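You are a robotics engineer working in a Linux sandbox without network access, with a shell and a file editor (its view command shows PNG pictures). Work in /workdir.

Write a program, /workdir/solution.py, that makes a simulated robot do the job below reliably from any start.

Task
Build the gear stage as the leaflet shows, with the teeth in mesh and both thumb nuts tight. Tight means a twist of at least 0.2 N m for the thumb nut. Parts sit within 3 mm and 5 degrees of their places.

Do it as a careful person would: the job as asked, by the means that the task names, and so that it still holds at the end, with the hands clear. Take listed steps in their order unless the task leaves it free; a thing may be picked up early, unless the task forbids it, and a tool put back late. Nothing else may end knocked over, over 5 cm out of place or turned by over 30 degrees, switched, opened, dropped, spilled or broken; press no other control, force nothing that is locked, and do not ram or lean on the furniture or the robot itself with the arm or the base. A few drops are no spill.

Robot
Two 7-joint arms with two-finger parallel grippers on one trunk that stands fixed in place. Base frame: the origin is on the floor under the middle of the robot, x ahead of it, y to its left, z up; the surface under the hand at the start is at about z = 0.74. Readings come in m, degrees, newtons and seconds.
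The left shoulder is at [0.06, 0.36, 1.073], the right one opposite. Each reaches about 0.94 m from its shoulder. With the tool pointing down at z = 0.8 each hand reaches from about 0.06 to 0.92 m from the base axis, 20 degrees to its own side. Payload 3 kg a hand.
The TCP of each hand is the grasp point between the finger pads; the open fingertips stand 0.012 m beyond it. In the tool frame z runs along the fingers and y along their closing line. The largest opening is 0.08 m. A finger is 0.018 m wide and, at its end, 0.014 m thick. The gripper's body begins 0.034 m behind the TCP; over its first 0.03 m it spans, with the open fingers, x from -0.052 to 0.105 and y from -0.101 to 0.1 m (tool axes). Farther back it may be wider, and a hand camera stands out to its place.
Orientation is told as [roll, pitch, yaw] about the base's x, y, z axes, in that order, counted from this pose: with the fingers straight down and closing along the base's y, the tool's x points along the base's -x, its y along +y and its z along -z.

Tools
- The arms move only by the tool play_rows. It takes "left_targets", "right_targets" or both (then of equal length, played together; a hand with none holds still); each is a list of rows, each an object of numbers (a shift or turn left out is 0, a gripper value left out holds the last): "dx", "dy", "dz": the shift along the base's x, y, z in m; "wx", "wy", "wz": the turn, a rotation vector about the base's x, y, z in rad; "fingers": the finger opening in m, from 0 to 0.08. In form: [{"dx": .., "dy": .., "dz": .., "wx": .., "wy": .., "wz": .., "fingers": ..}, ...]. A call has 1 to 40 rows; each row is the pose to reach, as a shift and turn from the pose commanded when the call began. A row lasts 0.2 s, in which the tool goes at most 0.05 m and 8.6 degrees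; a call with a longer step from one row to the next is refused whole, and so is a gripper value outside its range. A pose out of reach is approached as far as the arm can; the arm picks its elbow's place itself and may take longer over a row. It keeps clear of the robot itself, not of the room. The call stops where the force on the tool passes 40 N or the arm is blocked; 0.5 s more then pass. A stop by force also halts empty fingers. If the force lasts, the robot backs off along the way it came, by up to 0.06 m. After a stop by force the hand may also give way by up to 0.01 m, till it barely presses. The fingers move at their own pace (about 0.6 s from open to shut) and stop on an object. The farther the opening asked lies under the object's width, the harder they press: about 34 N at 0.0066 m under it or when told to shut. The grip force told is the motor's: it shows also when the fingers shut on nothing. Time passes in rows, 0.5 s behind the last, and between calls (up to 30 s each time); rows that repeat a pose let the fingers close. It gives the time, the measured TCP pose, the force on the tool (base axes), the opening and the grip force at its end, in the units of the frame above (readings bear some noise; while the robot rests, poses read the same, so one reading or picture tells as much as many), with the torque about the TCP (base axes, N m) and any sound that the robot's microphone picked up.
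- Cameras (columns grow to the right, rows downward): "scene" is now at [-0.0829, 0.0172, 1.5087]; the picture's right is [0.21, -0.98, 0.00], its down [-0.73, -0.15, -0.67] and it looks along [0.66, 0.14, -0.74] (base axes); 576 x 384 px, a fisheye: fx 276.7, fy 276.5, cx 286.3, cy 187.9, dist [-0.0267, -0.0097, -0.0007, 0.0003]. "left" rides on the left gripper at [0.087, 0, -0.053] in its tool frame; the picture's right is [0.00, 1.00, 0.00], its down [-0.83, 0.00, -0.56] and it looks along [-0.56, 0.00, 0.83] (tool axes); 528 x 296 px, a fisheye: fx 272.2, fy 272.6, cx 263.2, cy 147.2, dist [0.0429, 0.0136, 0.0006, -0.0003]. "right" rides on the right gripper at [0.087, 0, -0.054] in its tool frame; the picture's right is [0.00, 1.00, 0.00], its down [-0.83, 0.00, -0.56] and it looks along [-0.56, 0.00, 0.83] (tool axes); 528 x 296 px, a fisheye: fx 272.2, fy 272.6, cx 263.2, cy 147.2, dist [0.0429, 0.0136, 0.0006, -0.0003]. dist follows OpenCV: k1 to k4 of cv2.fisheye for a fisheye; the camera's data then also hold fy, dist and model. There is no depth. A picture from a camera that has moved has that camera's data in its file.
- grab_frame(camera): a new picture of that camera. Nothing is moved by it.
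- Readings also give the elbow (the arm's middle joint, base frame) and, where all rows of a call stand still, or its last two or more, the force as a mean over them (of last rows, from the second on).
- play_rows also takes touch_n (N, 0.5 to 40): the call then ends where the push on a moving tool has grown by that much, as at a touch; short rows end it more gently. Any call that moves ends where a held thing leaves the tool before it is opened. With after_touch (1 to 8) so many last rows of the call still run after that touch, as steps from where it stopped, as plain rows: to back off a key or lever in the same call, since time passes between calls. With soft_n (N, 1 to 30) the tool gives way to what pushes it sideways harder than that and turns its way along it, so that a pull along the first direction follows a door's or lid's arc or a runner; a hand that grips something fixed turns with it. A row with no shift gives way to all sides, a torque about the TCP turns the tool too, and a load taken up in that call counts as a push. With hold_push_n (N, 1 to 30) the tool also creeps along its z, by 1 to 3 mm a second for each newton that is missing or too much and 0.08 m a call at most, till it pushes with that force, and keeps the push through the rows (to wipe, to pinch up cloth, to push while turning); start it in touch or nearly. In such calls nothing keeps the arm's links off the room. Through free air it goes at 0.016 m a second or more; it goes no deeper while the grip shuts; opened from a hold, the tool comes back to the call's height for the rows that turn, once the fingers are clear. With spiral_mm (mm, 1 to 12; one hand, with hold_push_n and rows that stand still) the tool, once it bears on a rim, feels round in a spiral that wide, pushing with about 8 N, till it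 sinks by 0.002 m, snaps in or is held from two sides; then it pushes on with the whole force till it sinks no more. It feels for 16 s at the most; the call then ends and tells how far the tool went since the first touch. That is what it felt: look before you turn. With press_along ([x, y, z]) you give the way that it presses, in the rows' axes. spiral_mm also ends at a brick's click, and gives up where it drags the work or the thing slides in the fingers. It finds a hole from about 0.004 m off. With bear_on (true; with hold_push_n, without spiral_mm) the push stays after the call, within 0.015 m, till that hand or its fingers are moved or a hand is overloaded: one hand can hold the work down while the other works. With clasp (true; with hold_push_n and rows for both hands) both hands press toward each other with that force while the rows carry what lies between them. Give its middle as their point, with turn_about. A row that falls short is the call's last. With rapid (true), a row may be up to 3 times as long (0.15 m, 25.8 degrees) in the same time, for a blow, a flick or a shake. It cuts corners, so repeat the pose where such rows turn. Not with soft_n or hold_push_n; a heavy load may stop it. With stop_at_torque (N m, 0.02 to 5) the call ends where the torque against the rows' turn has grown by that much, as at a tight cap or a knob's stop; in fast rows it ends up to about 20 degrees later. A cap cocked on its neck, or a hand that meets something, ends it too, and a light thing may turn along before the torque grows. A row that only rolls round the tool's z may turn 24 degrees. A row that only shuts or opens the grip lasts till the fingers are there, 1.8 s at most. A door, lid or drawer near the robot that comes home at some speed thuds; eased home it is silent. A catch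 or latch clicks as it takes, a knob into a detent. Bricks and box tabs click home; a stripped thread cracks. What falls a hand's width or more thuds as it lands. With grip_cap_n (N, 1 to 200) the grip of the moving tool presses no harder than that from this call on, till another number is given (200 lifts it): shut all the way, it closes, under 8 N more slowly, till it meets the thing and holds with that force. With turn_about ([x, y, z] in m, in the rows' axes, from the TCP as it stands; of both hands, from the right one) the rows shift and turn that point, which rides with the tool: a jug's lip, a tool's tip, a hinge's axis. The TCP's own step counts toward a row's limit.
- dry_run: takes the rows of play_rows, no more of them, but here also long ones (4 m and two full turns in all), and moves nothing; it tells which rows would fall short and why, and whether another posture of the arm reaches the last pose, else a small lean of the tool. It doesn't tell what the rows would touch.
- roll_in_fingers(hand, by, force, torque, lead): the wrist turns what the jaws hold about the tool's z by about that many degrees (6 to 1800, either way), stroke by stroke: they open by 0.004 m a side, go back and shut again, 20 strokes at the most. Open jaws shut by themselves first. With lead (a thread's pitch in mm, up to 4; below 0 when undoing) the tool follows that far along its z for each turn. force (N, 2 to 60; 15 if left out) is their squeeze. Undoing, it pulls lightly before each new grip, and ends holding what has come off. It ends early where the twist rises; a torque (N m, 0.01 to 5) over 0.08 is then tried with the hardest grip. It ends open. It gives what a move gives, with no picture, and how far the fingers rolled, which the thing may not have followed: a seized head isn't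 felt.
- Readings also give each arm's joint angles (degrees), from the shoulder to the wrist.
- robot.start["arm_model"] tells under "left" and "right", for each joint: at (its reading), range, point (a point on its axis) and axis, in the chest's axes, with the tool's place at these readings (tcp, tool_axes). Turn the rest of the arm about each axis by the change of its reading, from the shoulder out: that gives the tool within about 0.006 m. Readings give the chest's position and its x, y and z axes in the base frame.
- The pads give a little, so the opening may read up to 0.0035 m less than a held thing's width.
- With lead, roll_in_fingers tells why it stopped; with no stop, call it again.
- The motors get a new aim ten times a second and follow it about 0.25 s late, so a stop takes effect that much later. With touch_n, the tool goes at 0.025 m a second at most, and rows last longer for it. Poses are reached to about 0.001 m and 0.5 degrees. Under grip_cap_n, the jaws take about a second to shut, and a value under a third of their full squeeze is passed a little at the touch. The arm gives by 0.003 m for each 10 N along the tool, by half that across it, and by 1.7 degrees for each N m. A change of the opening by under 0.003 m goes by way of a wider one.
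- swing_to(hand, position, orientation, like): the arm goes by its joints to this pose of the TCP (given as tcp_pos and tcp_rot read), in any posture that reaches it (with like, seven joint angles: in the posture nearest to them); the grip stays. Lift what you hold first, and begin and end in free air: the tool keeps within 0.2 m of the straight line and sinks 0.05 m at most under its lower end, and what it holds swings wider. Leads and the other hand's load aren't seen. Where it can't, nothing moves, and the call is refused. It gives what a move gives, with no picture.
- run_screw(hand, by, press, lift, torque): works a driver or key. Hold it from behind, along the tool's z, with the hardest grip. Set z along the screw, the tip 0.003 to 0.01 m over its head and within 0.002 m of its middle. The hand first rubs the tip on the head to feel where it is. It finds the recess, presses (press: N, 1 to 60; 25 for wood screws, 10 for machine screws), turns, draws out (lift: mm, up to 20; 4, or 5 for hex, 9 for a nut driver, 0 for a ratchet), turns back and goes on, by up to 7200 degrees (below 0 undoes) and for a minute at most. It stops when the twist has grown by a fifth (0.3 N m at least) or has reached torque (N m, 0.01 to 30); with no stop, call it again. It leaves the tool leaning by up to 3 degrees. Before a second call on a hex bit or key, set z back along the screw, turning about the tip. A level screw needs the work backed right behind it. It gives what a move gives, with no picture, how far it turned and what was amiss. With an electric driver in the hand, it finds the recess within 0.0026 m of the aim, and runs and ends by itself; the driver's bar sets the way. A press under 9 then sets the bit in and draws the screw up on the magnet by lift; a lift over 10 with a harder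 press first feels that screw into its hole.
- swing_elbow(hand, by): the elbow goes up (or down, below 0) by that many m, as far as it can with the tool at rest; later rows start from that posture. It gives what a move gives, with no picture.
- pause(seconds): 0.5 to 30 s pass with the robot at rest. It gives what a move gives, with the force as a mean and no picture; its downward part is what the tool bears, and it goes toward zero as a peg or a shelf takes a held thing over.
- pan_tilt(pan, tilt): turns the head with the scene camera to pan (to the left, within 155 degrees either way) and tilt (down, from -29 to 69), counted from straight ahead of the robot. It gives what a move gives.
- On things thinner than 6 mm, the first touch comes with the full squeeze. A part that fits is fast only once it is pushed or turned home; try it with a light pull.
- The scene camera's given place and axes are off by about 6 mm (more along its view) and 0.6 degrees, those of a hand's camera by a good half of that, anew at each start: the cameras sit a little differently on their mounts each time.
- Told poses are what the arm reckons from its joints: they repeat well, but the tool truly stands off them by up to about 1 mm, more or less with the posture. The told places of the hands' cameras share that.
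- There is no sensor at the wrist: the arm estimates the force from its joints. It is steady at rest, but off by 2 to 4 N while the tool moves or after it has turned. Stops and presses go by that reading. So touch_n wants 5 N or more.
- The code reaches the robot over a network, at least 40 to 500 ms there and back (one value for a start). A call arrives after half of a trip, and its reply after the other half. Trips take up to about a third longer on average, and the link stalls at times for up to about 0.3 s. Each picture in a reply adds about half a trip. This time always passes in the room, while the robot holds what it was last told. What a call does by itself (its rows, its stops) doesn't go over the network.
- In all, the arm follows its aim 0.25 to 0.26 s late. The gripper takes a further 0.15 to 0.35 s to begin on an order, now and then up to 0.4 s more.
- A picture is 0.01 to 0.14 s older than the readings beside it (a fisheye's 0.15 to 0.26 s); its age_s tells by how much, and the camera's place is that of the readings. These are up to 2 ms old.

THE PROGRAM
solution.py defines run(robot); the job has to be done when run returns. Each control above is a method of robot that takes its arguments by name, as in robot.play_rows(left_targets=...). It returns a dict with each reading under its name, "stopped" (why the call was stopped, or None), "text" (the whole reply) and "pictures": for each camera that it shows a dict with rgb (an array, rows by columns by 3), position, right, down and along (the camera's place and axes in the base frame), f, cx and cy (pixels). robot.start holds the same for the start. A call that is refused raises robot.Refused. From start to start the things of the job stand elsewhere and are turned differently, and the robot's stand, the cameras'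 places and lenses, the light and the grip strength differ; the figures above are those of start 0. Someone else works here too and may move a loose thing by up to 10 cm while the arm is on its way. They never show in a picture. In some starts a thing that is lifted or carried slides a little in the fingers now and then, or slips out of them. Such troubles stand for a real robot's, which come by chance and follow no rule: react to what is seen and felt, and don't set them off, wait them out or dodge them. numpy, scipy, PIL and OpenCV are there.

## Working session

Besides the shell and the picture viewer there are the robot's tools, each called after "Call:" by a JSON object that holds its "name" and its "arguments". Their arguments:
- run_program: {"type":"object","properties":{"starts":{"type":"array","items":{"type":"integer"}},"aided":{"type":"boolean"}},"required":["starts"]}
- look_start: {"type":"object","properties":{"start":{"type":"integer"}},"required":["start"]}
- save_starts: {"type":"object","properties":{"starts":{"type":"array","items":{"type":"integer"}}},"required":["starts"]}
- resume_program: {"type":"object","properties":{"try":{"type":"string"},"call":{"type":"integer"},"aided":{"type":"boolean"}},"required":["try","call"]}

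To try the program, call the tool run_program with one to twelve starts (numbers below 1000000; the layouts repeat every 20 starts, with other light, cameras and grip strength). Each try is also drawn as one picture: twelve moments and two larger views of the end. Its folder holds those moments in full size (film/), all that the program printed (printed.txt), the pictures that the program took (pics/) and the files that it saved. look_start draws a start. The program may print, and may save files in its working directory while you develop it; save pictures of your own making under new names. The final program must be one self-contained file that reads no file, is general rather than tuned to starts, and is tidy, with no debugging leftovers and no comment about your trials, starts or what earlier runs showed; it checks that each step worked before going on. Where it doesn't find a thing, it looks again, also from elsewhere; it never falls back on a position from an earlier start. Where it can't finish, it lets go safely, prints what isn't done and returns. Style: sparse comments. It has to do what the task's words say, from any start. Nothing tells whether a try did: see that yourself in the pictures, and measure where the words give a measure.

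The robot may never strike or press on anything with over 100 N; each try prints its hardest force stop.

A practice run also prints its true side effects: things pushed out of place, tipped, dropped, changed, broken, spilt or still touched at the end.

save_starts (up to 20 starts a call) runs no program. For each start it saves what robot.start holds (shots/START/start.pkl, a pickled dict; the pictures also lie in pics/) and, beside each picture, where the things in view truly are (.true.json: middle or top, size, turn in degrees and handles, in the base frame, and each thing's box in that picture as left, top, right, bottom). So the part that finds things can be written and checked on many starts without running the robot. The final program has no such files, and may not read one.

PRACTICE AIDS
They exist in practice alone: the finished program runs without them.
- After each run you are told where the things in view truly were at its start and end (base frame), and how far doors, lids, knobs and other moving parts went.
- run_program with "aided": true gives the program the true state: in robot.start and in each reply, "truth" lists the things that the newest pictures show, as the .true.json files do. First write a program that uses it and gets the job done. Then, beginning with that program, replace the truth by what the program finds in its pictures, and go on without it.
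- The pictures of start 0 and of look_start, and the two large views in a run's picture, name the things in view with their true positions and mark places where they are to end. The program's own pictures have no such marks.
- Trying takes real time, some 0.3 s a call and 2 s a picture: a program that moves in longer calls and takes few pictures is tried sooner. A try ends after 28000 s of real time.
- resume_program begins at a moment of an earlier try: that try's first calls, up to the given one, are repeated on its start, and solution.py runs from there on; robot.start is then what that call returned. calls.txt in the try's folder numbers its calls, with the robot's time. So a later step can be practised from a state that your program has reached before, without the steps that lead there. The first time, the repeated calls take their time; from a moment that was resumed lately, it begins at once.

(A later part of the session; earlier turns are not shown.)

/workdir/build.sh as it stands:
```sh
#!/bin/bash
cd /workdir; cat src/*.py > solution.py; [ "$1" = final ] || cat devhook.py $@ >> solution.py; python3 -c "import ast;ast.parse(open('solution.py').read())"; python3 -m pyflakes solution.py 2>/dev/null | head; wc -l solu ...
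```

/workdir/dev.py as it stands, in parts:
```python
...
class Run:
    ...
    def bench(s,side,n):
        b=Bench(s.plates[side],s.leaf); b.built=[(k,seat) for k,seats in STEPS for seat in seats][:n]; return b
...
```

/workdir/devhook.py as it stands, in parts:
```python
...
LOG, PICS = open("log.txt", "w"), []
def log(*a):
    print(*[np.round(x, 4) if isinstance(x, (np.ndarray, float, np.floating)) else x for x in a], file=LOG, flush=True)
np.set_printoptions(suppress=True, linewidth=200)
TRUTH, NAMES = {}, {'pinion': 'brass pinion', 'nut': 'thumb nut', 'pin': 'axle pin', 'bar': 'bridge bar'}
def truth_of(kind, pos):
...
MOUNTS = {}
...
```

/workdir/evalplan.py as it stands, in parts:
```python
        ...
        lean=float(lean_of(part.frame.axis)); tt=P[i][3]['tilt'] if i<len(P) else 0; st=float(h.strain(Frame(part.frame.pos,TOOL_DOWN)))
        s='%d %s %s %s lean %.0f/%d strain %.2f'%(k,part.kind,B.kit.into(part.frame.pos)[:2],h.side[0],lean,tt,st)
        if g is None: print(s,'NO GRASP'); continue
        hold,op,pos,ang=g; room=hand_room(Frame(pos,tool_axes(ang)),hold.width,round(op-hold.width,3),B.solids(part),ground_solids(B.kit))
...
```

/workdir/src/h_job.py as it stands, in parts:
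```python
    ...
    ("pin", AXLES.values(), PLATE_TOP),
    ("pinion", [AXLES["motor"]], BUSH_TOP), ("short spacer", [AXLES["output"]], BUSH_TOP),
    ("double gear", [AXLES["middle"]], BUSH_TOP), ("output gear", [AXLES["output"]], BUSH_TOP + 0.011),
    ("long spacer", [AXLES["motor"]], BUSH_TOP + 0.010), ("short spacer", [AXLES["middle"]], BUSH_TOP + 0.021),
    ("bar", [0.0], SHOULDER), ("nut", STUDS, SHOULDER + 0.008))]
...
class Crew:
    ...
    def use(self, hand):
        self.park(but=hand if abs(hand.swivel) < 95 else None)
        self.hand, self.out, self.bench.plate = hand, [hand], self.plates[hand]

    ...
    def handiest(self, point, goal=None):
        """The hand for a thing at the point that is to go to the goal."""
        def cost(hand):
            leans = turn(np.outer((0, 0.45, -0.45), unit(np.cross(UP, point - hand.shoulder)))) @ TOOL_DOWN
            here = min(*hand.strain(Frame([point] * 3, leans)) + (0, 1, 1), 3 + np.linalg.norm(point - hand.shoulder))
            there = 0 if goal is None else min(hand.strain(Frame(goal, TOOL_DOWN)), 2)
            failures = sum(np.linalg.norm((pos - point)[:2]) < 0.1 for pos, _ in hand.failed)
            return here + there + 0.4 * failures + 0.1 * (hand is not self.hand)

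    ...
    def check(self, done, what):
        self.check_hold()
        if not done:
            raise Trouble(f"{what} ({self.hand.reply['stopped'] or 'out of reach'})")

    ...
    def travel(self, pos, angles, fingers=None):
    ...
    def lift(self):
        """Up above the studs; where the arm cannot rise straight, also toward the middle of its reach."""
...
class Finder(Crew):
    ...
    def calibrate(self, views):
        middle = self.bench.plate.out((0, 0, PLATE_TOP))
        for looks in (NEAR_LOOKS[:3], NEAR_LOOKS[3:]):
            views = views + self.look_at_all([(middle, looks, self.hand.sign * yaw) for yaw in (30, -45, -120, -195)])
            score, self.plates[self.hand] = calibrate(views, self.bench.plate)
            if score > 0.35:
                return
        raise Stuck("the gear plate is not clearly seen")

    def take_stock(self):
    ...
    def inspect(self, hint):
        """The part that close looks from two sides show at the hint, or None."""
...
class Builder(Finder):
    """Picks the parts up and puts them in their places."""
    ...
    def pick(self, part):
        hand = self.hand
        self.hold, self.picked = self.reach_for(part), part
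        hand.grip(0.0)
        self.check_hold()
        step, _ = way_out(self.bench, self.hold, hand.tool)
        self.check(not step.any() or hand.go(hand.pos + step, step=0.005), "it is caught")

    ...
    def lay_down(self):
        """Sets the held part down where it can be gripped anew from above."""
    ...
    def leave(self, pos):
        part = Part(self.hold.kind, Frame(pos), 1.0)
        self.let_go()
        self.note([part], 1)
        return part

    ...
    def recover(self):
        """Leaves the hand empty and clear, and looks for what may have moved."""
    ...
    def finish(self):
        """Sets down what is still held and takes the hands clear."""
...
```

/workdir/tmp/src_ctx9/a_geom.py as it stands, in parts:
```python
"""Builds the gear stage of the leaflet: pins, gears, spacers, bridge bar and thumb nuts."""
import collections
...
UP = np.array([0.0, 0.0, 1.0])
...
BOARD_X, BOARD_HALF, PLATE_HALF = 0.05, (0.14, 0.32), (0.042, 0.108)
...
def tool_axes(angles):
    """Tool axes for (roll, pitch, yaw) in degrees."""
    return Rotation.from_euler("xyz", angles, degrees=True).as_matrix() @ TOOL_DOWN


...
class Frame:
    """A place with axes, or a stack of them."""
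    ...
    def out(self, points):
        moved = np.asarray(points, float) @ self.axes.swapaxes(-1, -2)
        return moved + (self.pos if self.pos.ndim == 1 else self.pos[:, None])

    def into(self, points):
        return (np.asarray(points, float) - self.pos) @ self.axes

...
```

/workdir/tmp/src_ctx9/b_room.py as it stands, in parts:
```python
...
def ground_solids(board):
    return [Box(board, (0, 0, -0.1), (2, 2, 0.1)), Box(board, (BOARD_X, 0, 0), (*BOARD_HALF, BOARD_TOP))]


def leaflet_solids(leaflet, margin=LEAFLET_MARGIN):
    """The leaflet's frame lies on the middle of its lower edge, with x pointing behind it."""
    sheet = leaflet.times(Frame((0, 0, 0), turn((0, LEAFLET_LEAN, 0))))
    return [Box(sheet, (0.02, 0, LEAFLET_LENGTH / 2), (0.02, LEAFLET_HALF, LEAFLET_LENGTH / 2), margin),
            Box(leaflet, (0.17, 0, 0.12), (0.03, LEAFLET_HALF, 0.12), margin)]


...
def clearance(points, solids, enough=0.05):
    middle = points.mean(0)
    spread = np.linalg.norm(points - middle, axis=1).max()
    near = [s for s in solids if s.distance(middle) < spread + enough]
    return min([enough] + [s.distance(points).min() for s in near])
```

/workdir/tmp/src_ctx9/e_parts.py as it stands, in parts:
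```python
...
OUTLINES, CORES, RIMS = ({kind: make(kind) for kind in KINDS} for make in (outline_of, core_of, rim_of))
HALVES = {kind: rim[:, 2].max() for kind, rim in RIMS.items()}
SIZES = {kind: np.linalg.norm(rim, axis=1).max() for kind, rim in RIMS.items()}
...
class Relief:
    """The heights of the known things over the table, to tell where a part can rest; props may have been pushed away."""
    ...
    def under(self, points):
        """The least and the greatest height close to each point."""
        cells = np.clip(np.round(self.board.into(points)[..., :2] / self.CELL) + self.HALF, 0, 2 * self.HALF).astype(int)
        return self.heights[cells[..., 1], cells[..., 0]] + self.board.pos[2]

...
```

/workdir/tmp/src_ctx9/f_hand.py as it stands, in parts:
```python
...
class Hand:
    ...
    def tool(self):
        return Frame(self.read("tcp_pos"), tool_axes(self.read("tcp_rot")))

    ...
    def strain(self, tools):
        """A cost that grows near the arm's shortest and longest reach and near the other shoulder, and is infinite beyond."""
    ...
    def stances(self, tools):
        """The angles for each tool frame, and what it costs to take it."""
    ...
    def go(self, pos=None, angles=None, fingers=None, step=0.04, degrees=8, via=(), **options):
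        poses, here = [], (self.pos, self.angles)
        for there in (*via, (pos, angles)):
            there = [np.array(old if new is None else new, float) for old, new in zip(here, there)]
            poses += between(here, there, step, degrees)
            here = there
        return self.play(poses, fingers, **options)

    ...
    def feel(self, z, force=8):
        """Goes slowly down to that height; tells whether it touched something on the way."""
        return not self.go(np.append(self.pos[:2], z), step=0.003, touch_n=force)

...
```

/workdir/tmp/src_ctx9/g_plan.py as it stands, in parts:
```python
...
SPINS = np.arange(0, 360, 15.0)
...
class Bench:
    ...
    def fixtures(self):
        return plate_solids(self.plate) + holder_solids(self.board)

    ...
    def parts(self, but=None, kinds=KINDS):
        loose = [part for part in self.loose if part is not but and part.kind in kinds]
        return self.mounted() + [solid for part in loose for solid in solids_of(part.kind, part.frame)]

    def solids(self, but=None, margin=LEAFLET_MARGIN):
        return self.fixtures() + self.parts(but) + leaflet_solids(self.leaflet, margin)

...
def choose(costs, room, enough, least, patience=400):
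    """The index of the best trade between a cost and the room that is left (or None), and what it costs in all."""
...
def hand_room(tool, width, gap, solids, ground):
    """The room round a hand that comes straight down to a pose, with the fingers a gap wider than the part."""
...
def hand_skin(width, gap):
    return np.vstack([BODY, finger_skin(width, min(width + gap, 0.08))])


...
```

View /workdir/tmp/a.png

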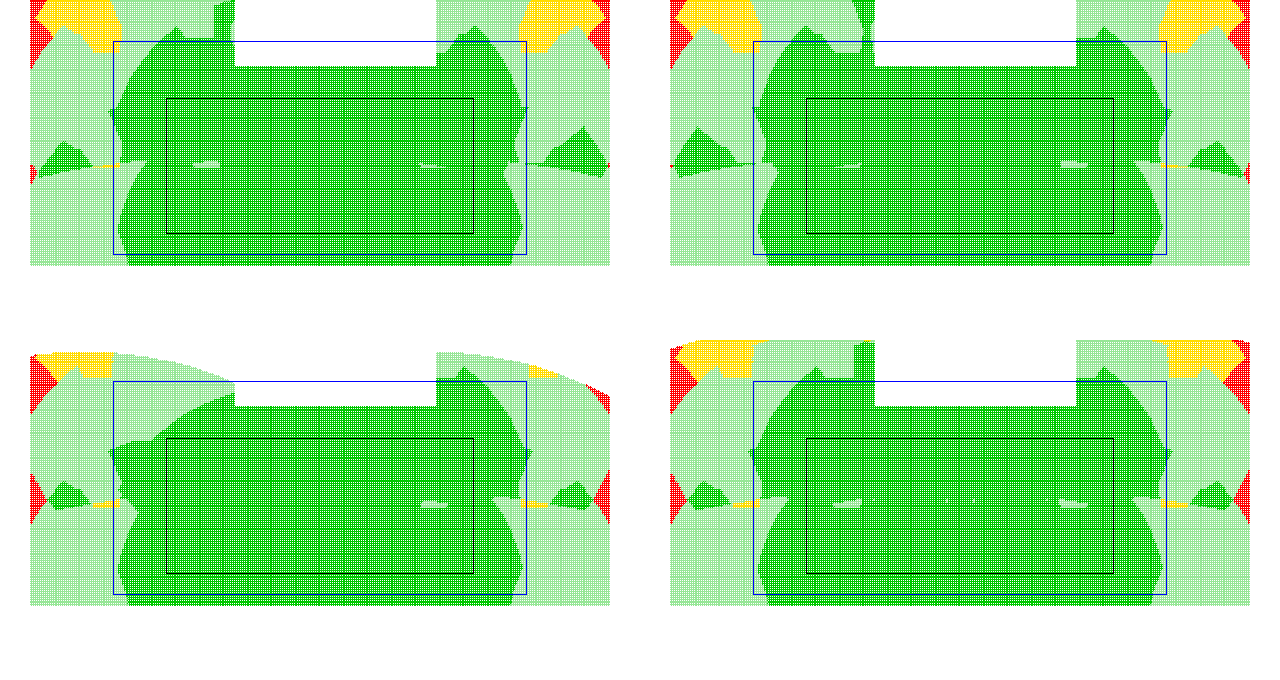

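```bash
cd /workdir && cat > d_scramble.py <<'EOF'


RNG = np.random.default_rng()
RANGE = {'pinion': (-.25, .42), 'double gear': (-.05, .43), 'output gear': (-.43, .05), 'short spacer': (-.42, .25), 'long spacer': (-.2, .42), 'nut': (-.42, .2)}
MIX = {'shoulder': .3, 'edge': .3, 'leaflet': .15, 'fixture': .1, 'any': .15}
def target(s, kind, sort):
    B = s.bench
    for _ in range(4000):
        rel = np.array([RNG.uniform(-.135, .31), RNG.uniform(*RANGE[kind]), 0.0]); p = B.board.out(rel); r = SIZES[kind]
        if not .27 < p[0] < .78 or abs(p[1]) > .49: continue
        rim = p + RIMS[kind] + (0, 0, .009 + HALVES[kind])
        near, leaf = clearance(rim, B.fixtures() + B.parts()), clearance(rim, leaflet_solids(B.leaflet, 0), .1)
        if near < .014 or leaf < .035 or B.leaflet.into(p)[0] > .03: continue
        edge = abs(max(abs(rel[0] - BOARD_X) - .14, abs(rel[1]) - .32))
        own = min(np.linalg.norm((p - h.shoulder)[:2]) for h in s.hands)
        if {'shoulder': own < .29 and abs(p[1]) > .39, 'edge': edge < .7 * r, 'leaflet': leaf < .06, 'fixture': near < .022, 'any': True}[sort]: return p
def put(s, kind):
    hand, hold, B = s.hand, s.hold, s.bench
    relief = B.relief(kind)
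    for _ in range(60):
        sort = RNG.choice(list(MIX), p=list(MIX.values())); p = target(s, kind, sort)
        if p is None: continue
        for pitch in (0, 15, -15, 22, -22, 30, 38):
            axes = tool_axes([(0, pitch, yaw) for yaw in SPINS]); pos = p - axes @ hold.frame.pos
            skin = np.vstack([hold.frame.out(RIMS[kind]), hand_skin(round(hold.width, 4), 0.014)])
            pts = Frame(pos, axes).out(skin); pos[:, 2] += (Relief(B.board, ground_solids(B.board)[1:]).under(pts)[..., 1] - pts[..., 2]).max(1) + .0015
            tools = Frame(pos, axes); angles, costs = hand.stances(tools)
            costs = np.where(hand.strain(tools) < .8, costs, np.inf)
            best, _ = choose(costs, lambda i: hand_room(tools[i], hold.width, .014, B.solids(), []), .01, .003)
            if best is not None:
                s.travel(pos[best] + .06 * UP, angles[best]); s.check(hand.go(pos[best] + .008 * UP, step=.02), 'down'); hand.feel(pos[best][2], 6)
                part = s.leave(hand.tool.out(hold.frame.pos)); s.hints.remove(part); s.lift()
                print('(%s: %s %s)' % (kind, sort, np.round(p[:2], 2).tolist()), end=' '); return
    s.lay_down(); s.lift()
def scramble(s):
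    s.take_stock(); todo = [p for p in s.bench.loose if p.kind not in ('pin', 'bar')]
    for kind in RNG.permutation(['pinion', 'double gear', 'output gear', 'short spacer', 'short spacer', 'long spacer', 'nut', 'nut'])[:COUNT]:
        kind = str(kind); hints = [p for p in todo if p.kind == kind and p in s.hints]
        if not hints: continue
        try:
            s.use(s.handiest(hints[0].frame.pos)); part = s.inspect(hints[0])
            if part is None: continue
            s.pick(part); put(s, part.kind)
        except Trouble as trouble:
            log('scramble', trouble); s.recover()
    s.finish()
_real = _run
def _run(r):
    scramble(Builder(r)); print()
    r.start = {**r.start, **{k: v for k, v in r.last.items() if k.startswith(('left_', 'right_'))}}
    log('=' * 20, 'SCRAMBLED', *['\n  %s %s %s' % (t['name'], t['centre'], t['tilt']) for t in r.r.grab_frame(camera='scene')['truth'] if NAMES.get(t['name'], t['name']) not in ('axle pin', 'gear plate', 'bridge bar')])
    MOUNTS.clear(); del PICS[:]
    _real(r)
COUNT = 8
EOF
cat > d_nonuts.py <<'EOF'
def screw(s, seat, height):
    pass
Builder.screw = screw
_seated = Builder.seated
Builder.seated = lambda s, part: part.kind == 'nut' or _seated(s, part)
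EOF
./build.sh d_scramble.py d_nonuts.py
```

```text
2011 solution.py
```

Call:
{"name": "run_program", "arguments": {"starts": [124,125,130,132], "aided": true}}

```text
start 124: the program ran to its end; ended at 856 s after 527 calls; force stops 0; side effects: none; picture: runs/037_start124/film.png
truly, at the start (base frame, m): axle pin middle [0.54, 0.09, 0.778], turned -90.0 degrees; axle pin middle [0.54, 0.14, 0.778], turned -90.0 degrees; axle pin middle [0.54, 0.19, 0.778], turned -90.0 degrees; brass pinion middle [0.432, -0.242, 0.754], turned -80.0 degrees; double gear middle [0.448, 0.25, 0.757], turned 164.0 degrees; output gear middle [0.48, -0.418, 0.756], turned -19.0 degrees; short spacer middle [0.285, -0.128, 0.745], turned 63.0 degrees; short spacer middle [0.492, -0.181, 0.754], turned 102.0 degrees; long spacer middle [0.627, 0.183, 0.751], turned 68.0 degrees; bridge bar middle [0.535, -0.08, 0.765], turned -90.0 degrees; thumb nut middle [0.327, -0.177, 0.757], turned -179.0 degrees; thumb nut middle [0.572, -0.22, 0.757], turned -7.0 degrees; gear stage leaflet middle [0.725, -0.203, 0.873], turned -88.0 degrees; gear plate middle [0.405, -0.08, 0.79], turned -90.0 degrees; gear kit board middle [0.455, -0.08, 0.754], turned -90.0 degrees
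truly, at the end (base frame, m): axle pin middle [0.405, -0.08, 0.792], turned -120.0 degrees; brass pinion middle [0.405, -0.038, 0.782], turned -75.0 degrees; double gear middle [0.405, -0.08, 0.787], turned 106.0 degrees; output gear middle [0.405, -0.122, 0.798], turned 6.0 degrees; short spacer middle [0.405, -0.122, 0.782], turned -13.0 degrees; short spacer middle [0.405, -0.079, 0.803], turned 2.0 degrees; long spacer middle [0.405, -0.038, 0.798], turned 37.0 degrees; bridge bar middle [0.404, -0.079, 0.814], turned -90.0 degrees; thumb nut middle [0.405, 0.008, 0.833], turned -179.0 degrees; thumb nut middle [0.405, -0.168, 0.833], turned -32.0 degrees
(nut: fixture [0.47, 0.03]) (pinion: leaflet [0.61, 0.07]) (short spacer: shoulder [0.3, -0.42]) (short spacer: shoulder [0.33, -0.46]) (nut: shoulder [0.31, -0.49]) (long spacer: edge [0.33, 0.24]) (double gear: edge [0.3, 0.05]) 
The gear stage is built.
t 856 calls 526 pics 88 cpu 88 mem 612

start 125: the program ran to its end; ended at 1012 s after 630 calls; force stops 0; side effects: none; picture: runs/037_start125/film.png
truly, at the start (base frame, m): axle pin middle [0.54, 0.19, 0.778], turned -90.0 degrees; axle pin middle [0.54, 0.24, 0.778], turned -90.0 degrees; axle pin middle [0.54, 0.29, 0.778], turned -90.0 degrees; brass pinion middle [0.691, 0.282, 0.745], turned 111.0 degrees; double gear middle [0.42, 0.305, 0.759], turned -116.0 degrees; output gear middle [0.577, -0.291, 0.759], turned -151.0 degrees; short spacer middle [0.482, -0.127, 0.754], turned -135.0 degrees; short spacer middle [0.489, 0.158, 0.754], turned 113.0 degrees; long spacer middle [0.33, 0.31, 0.76], turned -99.0 degrees; bridge bar middle [0.535, 0.02, 0.765], turned -90.0 degrees; thumb nut middle [0.322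, -0.189, 0.757], turned 77.0 degrees; thumb nut middle [0.568, -0.138, 0.757], turned 126.0 degrees; gear plate middle [0.405, 0.02, 0.79], turned -90.0 degrees; gear kit board middle [0.455, 0.02, 0.754], turned -90.0 degrees; gear stage leaflet middle [0.758, 0.013, 0.873], turned -78.0 degrees
truly, at the end (base frame, m): axle pin middle [0.405, 0.062, 0.792], turned -71.0 degrees; axle pin middle [0.405, 0.02, 0.792], turned -90.0 degrees; brass pinion middle [0.405, 0.062, 0.782], turned -171.0 degrees; double gear middle [0.405, 0.02, 0.787], turned -101.0 degrees; output gear middle [0.405, -0.022, 0.798], turned 45.0 degrees; short spacer middle [0.405, 0.02, 0.803], turned -172.0 degrees; long spacer middle [0.405, 0.062, 0.798], turned -130.0 degrees; bridge bar middle [0.405, 0.02, 0.814], turned -90.0 degrees; thumb nut middle [0.405, 0.108, 0.833], turned 44.0 degrees; thumb nut middle [0.405, -0.068, 0.833], turned 138.0 degrees
(nut: edge [0.61, -0.08]) (long spacer: edge [0.31, -0.14]) (pinion: any [0.31, 0.41]) (double gear: leaflet [0.62, 0.29]) (output gear: shoulder [0.3, -0.41]) (short spacer: edge [0.35, -0.31]) (short spacer: edge [0.31, 0.17]) 
pin: the pin is not in the fingers
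nut: the nut is not in the fingers
The gear stage is built.
t 1012 calls 629 pics 98 cpu 91 mem 598

start 130: the program ran to its end; ended at 1080 s after 588 calls; force stops 0; side effects: none; picture: runs/037_start130/film.png
truly, at the start (base frame, m): axle pin middle [0.54, 0.09, 0.778], turned -90.0 degrees; axle pin middle [0.54, 0.14, 0.778], turned -90.0 degrees; axle pin middle [0.54, 0.19, 0.778], turned -90.0 degrees; brass pinion middle [0.488, -0.244, 0.754], turned -44.0 degrees; double gear middle [0.307, 0.118, 0.758], turned -104.0 degrees; output gear middle [0.464, -0.367, 0.759], turned -172.0 degrees; short spacer middle [0.318, -0.075, 0.754], turned 116.0 degrees; short spacer middle [0.336, -0.38, 0.754], turned -132.0 degrees; long spacer middle [0.579, -0.073, 0.76], turned -77.0 degrees; bridge bar middle [0.535, -0.08, 0.765], turned -90.0 degrees; thumb nut middle [0.58, -0.288, 0.757], turned 167.0 degrees; thumb nut middle [0.57, -0.383, 0.757], turned -136.0 degrees; gear plate middle [0.405, -0.08, 0.79], turned -90.0 degrees; gear kit board middle [0.455, -0.08, 0.754], turned -90.0 degrees; gear stage leaflet middle [0.759, -0.078, 0.873], turned -89.0 degrees
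truly, at the end (base frame, m): axle pin middle [0.405, -0.038, 0.792], turned -90.0 degrees; axle pin middle [0.405, -0.08, 0.792], turned -117.0 degrees; axle pin middle [0.404, -0.123, 0.792], turned -90.0 degrees; brass pinion middle [0.405, -0.038, 0.782], turned -8.0 degrees; double gear middle [0.405, -0.08, 0.787], turned 166.0 degrees; output gear middle [0.404, -0.122, 0.798], turned 114.0 degrees; short spacer middle [0.404, -0.122, 0.782], turned 128.0 degrees; short spacer middle [0.404, -0.081, 0.803], turned -71.0 degrees; bridge bar middle [0.404, -0.08, 0.814], turned -90.0 degrees; thumb nut middle [0.404, -0.168, 0.833], turned 165.0 degrees; thumb nut middle [0.405, 0.008, 0.833], turned 14.0 degrees
(output gear: shoulder [0.31, -0.44]) (long spacer: any [0.35, 0.25]) (pinion: any [0.58, -0.24]) (short spacer: leaflet [0.69, -0.36]) (nut: edge [0.6, -0.01]) (nut: leaflet [0.63, -0.35]) (double gear: leaflet [0.62, 0.2]) (short spacer: edge [0.4, -0.39]) 
The gear stage is built.
t 1080 calls 587 pics 89 cpu 86 mem 616

start 132: the program ran to its end; ended at 1023 s after 567 calls; force stops 0; side effects: none; picture: runs/037_start132/film.png
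truly, at the start (base frame, m): axle pin middle [0.54, 0.19, 0.778], turned -90.0 degrees; axle pin middle [0.54, 0.24, 0.778], turned -90.0 degrees; axle pin middle [0.54, 0.29, 0.778], turned -90.0 degrees; brass pinion middle [0.325, -0.041, 0.754], turned -9.0 degrees; double gear middle [0.375, 0.227, 0.759], turned 148.0 degrees; output gear middle [0.527, -0.298, 0.759], turned -17.0 degrees; short spacer middle [0.406, -0.354, 0.745], turned 38.0 degrees; short spacer middle [0.275, -0.221, 0.745], turned 168.0 degrees; long spacer middle [0.505, 0.209, 0.76], turned 15.0 degrees; bridge bar middle [0.535, 0.02, 0.765], turned -90.0 degrees; thumb nut middle [0.305, -0.118, 0.75], turned 53.0 degrees; thumb nut middle [0.532, -0.173, 0.757], turned -156.0 degrees; gear kit board middle [0.455, 0.02, 0.754], turned -90.0 degrees; gear plate middle [0.405, 0.02, 0.79], turned -90.0 degrees; gear stage leaflet middle [0.772, -0.032, 0.873], turned -84.0 degrees
truly, at the end (base frame, m): axle pin middle [0.405, 0.062, 0.792], turned -71.0 degrees; axle pin middle [0.405, 0.02, 0.792], turned -90.0 degrees; axle pin middle [0.406, -0.023, 0.792], turned -75.0 degrees; brass pinion middle [0.405, 0.062, 0.782], turned 126.0 degrees; double gear middle [0.406, 0.02, 0.787], turned -68.0 degrees; output gear middle [0.406, -0.023, 0.798], turned -76.0 degrees; long spacer middle [0.405, 0.062, 0.798], turned -24.0 degrees; bridge bar middle [0.406, 0.019, 0.814], turned -90.0 degrees; thumb nut middle [0.405, -0.068, 0.833], turned -1.0 degrees; thumb nut middle [0.405, 0.108, 0.833], turned 106.0 degrees
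(long spacer: fixture [0.58, 0.0]) (short spacer: edge [0.31, 0.02]) (nut: shoulder [0.32, -0.39]) (pinion: leaflet [0.6, 0.18]) (nut: shoulder [0.28, -0.39]) (double gear: shoulder [0.32, 0.45]) (output gear: leaflet [0.6, -0.14]) (short spacer: any [0.32, 0.18]) 
pin: the pin is not in the fingers
The gear stage is built.
t 1023 calls 566 pics 87 cpu 84 mem 621
```

Call:
{"name": "run_program", "arguments": {"starts": [126,131,134,136,138,139], "aided": true}}

```text
start 126: the program ran to its end; ended at 936 s after 561 calls; force stops 0; side effects: none; picture: runs/038_start126/film.png
truly, at the start (base frame, m): axle pin middle [0.59, 0.04, 0.778], turned -90.0 degrees; axle pin middle [0.59, 0.09, 0.778], turned -90.0 degrees; axle pin middle [0.59, 0.14, 0.778], turned -90.0 degrees; brass pinion middle [0.42, 0.193, 0.753], turned 136.0 degrees; double gear middle [0.669, 0.169, 0.755], turned -41.0 degrees; output gear middle [0.478, -0.364, 0.759], turned -46.0 degrees; short spacer middle [0.386, -0.063, 0.754], turned 54.0 degrees; short spacer middle [0.539, -0.234, 0.754], turned 158.0 degrees; long spacer middle [0.674, -0.028, 0.748], turned -91.0 degrees; bridge bar middle [0.585, -0.13, 0.765], turned -90.0 degrees; thumb nut middle [0.637, -0.35, 0.757], turned -7.0 degrees; thumb nut middle [0.354, -0.267, 0.75], turned 46.0 degrees; gear plate middle [0.455, -0.13, 0.79], turned -90.0 degrees; gear kit board middle [0.505, -0.13, 0.754], turned -90.0 degrees; gear stage leaflet middle [0.821, -0.133, 0.873], turned -83.0 degrees
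truly, at the end (base frame, m): axle pin middle [0.455, -0.088, 0.792], turned -90.0 degrees; axle pin middle [0.455, -0.13, 0.792], turned -121.0 degrees; axle pin middle [0.455, -0.172, 0.792], turned 180.0 degrees; brass pinion middle [0.455, -0.087, 0.782], turned 138.0 degrees; double gear middle [0.455, -0.13, 0.787], turned -101.0 degrees; output gear middle [0.455, -0.172, 0.798], turned 17.0 degrees; short spacer middle [0.455, -0.172, 0.782], turned 52.0 degrees; short spacer middle [0.455, -0.13, 0.803], turned 22.0 degrees; long spacer middle [0.455, -0.088, 0.798], turned 97.0 degrees; bridge bar middle [0.455, -0.13, 0.814], turned -91.0 degrees; thumb nut middle [0.455, -0.218, 0.833], turned -64.0 degrees; thumb nut middle [0.455, -0.042, 0.833], turned 159.0 degrees
(pinion: edge [0.65, -0.13]) (long spacer: any [0.62, -0.31]) (double gear: edge [0.35, -0.13]) (nut: shoulder [0.34, -0.41]) (short spacer: shoulder [0.33, -0.46]) (nut: edge [0.65, -0.02]) (short spacer: edge [0.65, -0.38]) (output gear: edge [0.65, -0.26]) 
The gear stage is built.
t 936 calls 560 pics 87 cpu 102 mem 613

start 131: the program ran to its end; ended at 999 s after 545 calls; force stops 0; side effects: none; picture: runs/038_start131/film.png
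truly, at the start (base frame, m): axle pin middle [0.69, 0.19, 0.778], turned -90.0 degrees; axle pin middle [0.69, 0.24, 0.778], turned -90.0 degrees; axle pin middle [0.69, 0.29, 0.778], turned -90.0 degrees; brass pinion middle [0.621, 0.333, 0.754], turned 25.0 degrees; double gear middle [0.468, 0.051, 0.759], turned 86.0 degrees; output gear middle [0.679, -0.151, 0.759], turned -56.0 degrees; short spacer middle [0.607, -0.285, 0.754], turned 23.0 degrees; short spacer middle [0.436, -0.045, 0.745], turned -91.0 degrees; long spacer middle [0.765, -0.035, 0.748], turned -90.0 degrees; bridge bar middle [0.685, 0.02, 0.765], turned -90.0 degrees; thumb nut middle [0.701, -0.24, 0.757], turned 91.0 degrees; thumb nut middle [0.564, -0.339, 0.748], turned -149.0 degrees; gear plate middle [0.555, 0.02, 0.79], turned -90.0 degrees; gear kit board middle [0.605, 0.02, 0.754], turned -90.0 degrees
truly, at the end (base frame, m): axle pin middle [0.555, 0.062, 0.792], turned -104.0 degrees; axle pin middle [0.555, 0.02, 0.792], turned -120.0 degrees; axle pin middle [0.555, -0.022, 0.792], turned -87.0 degrees; brass pinion middle [0.555, 0.062, 0.782], turned 87.0 degrees; double gear middle [0.555, 0.02, 0.787], turned 104.0 degrees; output gear middle [0.555, -0.022, 0.798], turned -46.0 degrees; long spacer middle [0.555, 0.062, 0.798], turned -97.0 degrees; bridge bar middle [0.555, 0.021, 0.814], turned -90.0 degrees; thumb nut middle [0.555, 0.108, 0.833], turned 16.0 degrees; thumb nut middle [0.555, -0.068, 0.833], turned -165.0 degrees
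(short spacer: edge [0.75, -0.15]) (short spacer: any [0.55, 0.16]) (long spacer: fixture [0.53, 0.2]) (double gear: any [0.43, 0.24]) (nut: edge [0.63, -0.31]) (pinion: edge [0.75, 0.29]) (nut: fixture [0.48, 0.07]) 
The gear stage is built.
t 999 calls 544 pics 82 cpu 100 mem 610

start 134: the program ran to its end; ended at 1045 s after 546 calls; force stops 0; side effects: none; picture: runs/038_start134/film.png
truly, at the start (base frame, m): axle pin middle [0.54, 0.14, 0.778], turned -90.0 degrees; axle pin middle [0.54, 0.19, 0.778], turned -90.0 degrees; axle pin middle [0.54, 0.24, 0.778], turned -90.0 degrees; brass pinion middle [0.464, -0.205, 0.754], turned 115.0 degrees; double gear middle [0.298, 0.089, 0.756], turned 118.0 degrees; output gear middle [0.442, -0.369, 0.756], turned -46.0 degrees; short spacer middle [0.317, -0.185, 0.754], turned 66.0 degrees; short spacer middle [0.587, -0.128, 0.754], turned -44.0 degrees; long spacer middle [0.419, 0.322, 0.751], turned -85.0 degrees; bridge bar middle [0.535, -0.03, 0.765], turned -90.0 degrees; thumb nut middle [0.591, -0.328, 0.757], turned 125.0 degrees; thumb nut middle [0.316, -0.014, 0.757], turned 28.0 degrees; gear stage leaflet middle [0.777, 0.014, 0.873], turned -106.0 degrees; gear plate middle [0.405, -0.03, 0.79], turned -90.0 degrees; gear kit board middle [0.455, -0.03, 0.754], turned -90.0 degrees
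truly, at the end (base frame, m): axle pin middle [0.405, 0.012, 0.792], turned -89.0 degrees; axle pin middle [0.405, -0.03, 0.792], turned -121.0 degrees; axle pin middle [0.405, -0.073, 0.792], turned -90.0 degrees; brass pinion middle [0.405, 0.012, 0.782], turned -20.0 degrees; double gear middle [0.405, -0.03, 0.787], turned 133.0 degrees; output gear middle [0.405, -0.073, 0.798], turned -151.0 degrees; short spacer middle [0.405, -0.03, 0.803], turned 142.0 degrees; short spacer middle [0.405, -0.073, 0.782], turned -67.0 degrees; long spacer middle [0.405, 0.012, 0.798], turned -41.0 degrees; bridge bar middle [0.405, -0.03, 0.814], turned -90.0 degrees; thumb nut middle [0.405, -0.118, 0.833], turned 137.0 degrees; thumb nut middle [0.391, -0.221, 0.762], turned 105.0 degrees; gear plate middle [0.405, -0.03, 0.79], turned -90.0 degrees; gear kit board middle [0.455, -0.03, 0.754], turned -90.0 degrees
(long spacer: edge [0.59, 0.08]) (short spacer: edge [0.6, -0.22]) (nut: edge [0.31, -0.06]) (output gear: shoulder [0.32, -0.4]) (pinion: edge [0.6, 0.25]) (short spacer: edge [0.47, -0.35]) (double gear: edge [0.38, 0.28]) (nut: fixture [0.44, -0.17]) 
output gear: the output gear is not in the fingers
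nut: the way was not free (out of reach)
nut: the arm cannot rise
nut: the arm cannot rise
nut: the arm cannot rise
nut: the arm cannot rise
nut: the arm cannot rise
nut: the way was not free (out of reach)
nut: the way was not free (out of reach)
nut: the way was not free (out of reach)
nut: the way was not free (out of reach)
nut: the way was not free (out of reach)
nut: the way was not free (out of reach)
Stopped: the nut would not go in its place. Not in place: nut.
the way was not free (out of reach)
the way was not free (out of reach)
t 1045 calls 545 pics 79 cpu 91 mem 608

start 136: the program ran to its end; ended at 794 s after 502 calls; force stops 0; side effects: none; picture: runs/038_start136/film.png
truly, at the start (base frame, m): axle pin middle [0.64, 0.29, 0.778], turned -90.0 degrees; axle pin middle [0.64, 0.34, 0.778], turned -90.0 degrees; axle pin middle [0.64, 0.39, 0.778], turned -90.0 degrees; brass pinion middle [0.431, 0.039, 0.754], turned -71.0 degrees; double gear middle [0.411, 0.425, 0.759], turned -155.0 degrees; output gear middle [0.407, 0.133, 0.758], turned -68.0 degrees; short spacer middle [0.423, -0.213, 0.745], turned -80.0 degrees; short spacer middle [0.649, -0.237, 0.745], turned 173.0 degrees; long spacer middle [0.393, 0.356, 0.751], turned -41.0 degrees; bridge bar middle [0.635, 0.12, 0.765], turned -90.0 degrees; thumb nut middle [0.423, -0.074, 0.757], turned -32.0 degrees; thumb nut middle [0.483, -0.208, 0.752], turned 99.0 degrees; gear plate middle [0.505, 0.12, 0.79], turned -90.0 degrees; gear kit board middle [0.555, 0.12, 0.754], turned -90.0 degrees
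truly, at the end (base frame, m): axle pin middle [0.506, 0.162, 0.792], turned -90.0 degrees; axle pin middle [0.506, 0.12, 0.792], turned -59.0 degrees; axle pin middle [0.506, 0.078, 0.792], turned -89.0 degrees; brass pinion middle [0.505, 0.162, 0.782], turned -99.0 degrees; double gear middle [0.506, 0.12, 0.787], turned 148.0 degrees; output gear middle [0.506, 0.078, 0.798], turned -93.0 degrees; long spacer middle [0.505, 0.163, 0.798], turned -26.0 degrees; bridge bar middle [0.506, 0.12, 0.814], turned -90.0 degrees; thumb nut middle [0.506, 0.032, 0.833], turned -31.0 degrees; thumb nut middle [0.505, 0.208, 0.833], turned -75.0 degrees
(output gear: leaflet [0.74, -0.12]) (pinion: fixture [0.43, 0.2]) (long spacer: any [0.38, 0.36]) (double gear: fixture [0.64, 0.45]) (short spacer: leaflet [0.71, 0.18]) (short spacer: fixture [0.43, 0.05]) (nut: edge [0.41, 0.28]) 
The gear stage is built.
t 794 calls 501 pics 85 cpu 88 mem 618

start 138: the program ran to its end; ended at 917 s after 537 calls; force stops 0; side effects: none; picture: runs/038_start138/film.png
truly, at the start (base frame, m): axle pin middle [0.64, 0.19, 0.778], turned -90.0 degrees; axle pin middle [0.64, 0.24, 0.778], turned -90.0 degrees; axle pin middle [0.64, 0.29, 0.778], turned -90.0 degrees; brass pinion middle [0.671, 0.095, 0.754], turned 127.0 degrees; double gear middle [0.411, 0.298, 0.759], turned 47.0 degrees; output gear middle [0.477, -0.267, 0.759], turned -117.0 degrees; short spacer middle [0.387, -0.15, 0.745], turned 59.0 degrees; short spacer middle [0.404, 0.021, 0.745], turned 70.0 degrees; long spacer middle [0.437, 0.13, 0.76], turned 146.0 degrees; bridge bar middle [0.635, 0.02, 0.765], turned -90.0 degrees; thumb nut middle [0.582, 0.122, 0.757], turned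 8.0 degrees; thumb nut middle [0.64, -0.245, 0.757], turned -158.0 degrees; gear plate middle [0.505, 0.02, 0.79], turned -90.0 degrees; gear kit board middle [0.555, 0.02, 0.754], turned -90.0 degrees; gear stage leaflet middle [0.85, -0.089, 0.873], turned -91.0 degrees
truly, at the end (base frame, m): axle pin middle [0.505, 0.062, 0.792], turned -105.0 degrees; axle pin middle [0.505, 0.02, 0.792], turned -120.0 degrees; axle pin middle [0.505, -0.023, 0.792], turned -91.0 degrees; brass pinion middle [0.505, 0.062, 0.782], turned 96.0 degrees; double gear middle [0.505, 0.02, 0.787], turned 10.0 degrees; output gear middle [0.505, -0.022, 0.798], turned -102.0 degrees; long spacer middle [0.505, 0.062, 0.798], turned -38.0 degrees; bridge bar middle [0.505, 0.019, 0.814], turned -90.0 degrees; thumb nut middle [0.505, 0.108, 0.833], turned 9.0 degrees; thumb nut middle [0.505, -0.068, 0.833], turned 93.0 degrees
(double gear: edge [0.58, 0.36]) (nut: edge [0.42, -0.02]) (output gear: any [0.65, -0.4]) (nut: edge [0.59, -0.29]) (pinion: fixture [0.59, 0.13]) (short spacer: fixture [0.59, -0.08]) (long spacer: edge [0.7, 0.01]) 
double gear: the double gear is not in the fingers
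The gear stage is built.
t 916 calls 536 pics 85 cpu 103 mem 616

start 139: the program ran to its end; ended at 986 s after 508 calls; force stops 0; side effects: none; picture: runs/038_start139/film.png
truly, at the start (base frame, m): axle pin middle [0.69, 0.04, 0.778], turned -90.0 degrees; axle pin middle [0.69, 0.09, 0.778], turned -90.0 degrees; axle pin middle [0.69, 0.14, 0.778], turned -90.0 degrees; brass pinion middle [0.476, -0.039, 0.754], turned -89.0 degrees; double gear middle [0.539, 0.198, 0.758], turned 37.0 degrees; output gear middle [0.652, -0.443, 0.759], turned 3.0 degrees; short spacer middle [0.765, -0.346, 0.745], turned -104.0 degrees; short spacer middle [0.657, -0.367, 0.754], turned -85.0 degrees; long spacer middle [0.468, 0.106, 0.76], turned -141.0 degrees; bridge bar middle [0.685, -0.13, 0.765], turned -90.0 degrees; thumb nut middle [0.633, -0.262, 0.757], turned 132.0 degrees; thumb nut middle [0.432, -0.251, 0.748], turned 178.0 degrees; gear plate middle [0.555, -0.13, 0.79], turned -90.0 degrees; gear kit board middle [0.605, -0.13, 0.754], turned -90.0 degrees
truly, at the end (base frame, m): axle pin middle [0.555, -0.087, 0.792], turned -90.0 degrees; axle pin middle [0.555, -0.13, 0.792], turned -118.0 degrees; axle pin middle [0.555, -0.172, 0.792], turned -87.0 degrees; brass pinion middle [0.555, -0.088, 0.782], turned -139.0 degrees; double gear middle [0.555, -0.13, 0.787], turned 11.0 degrees; output gear middle [0.555, -0.172, 0.798], turned 12.0 degrees; short spacer middle [0.555, -0.13, 0.803], turned -78.0 degrees; short spacer middle [0.555, -0.173, 0.782], turned 5.0 degrees; long spacer middle [0.555, -0.088, 0.798], turned -157.0 degrees; bridge bar middle [0.555, -0.129, 0.814], turned -90.0 degrees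; thumb nut middle [0.555, -0.042, 0.833], turned -25.0 degrees; thumb nut middle [0.555, -0.218, 0.833], turned 88.0 degrees
(nut: edge [0.48, -0.37]) (short spacer: fixture [0.65, -0.01]) (pinion: edge [0.46, 0.18]) (long spacer: edge [0.47, -0.2]) (double gear: any [0.77, 0.28]) (nut: any [0.72, -0.45]) (short spacer: edge [0.47, -0.41]) (output gear: leaflet [0.78, -0.23]) 
The gear stage is built.
t 986 calls 507 pics 83 cpu 95 mem 600
```

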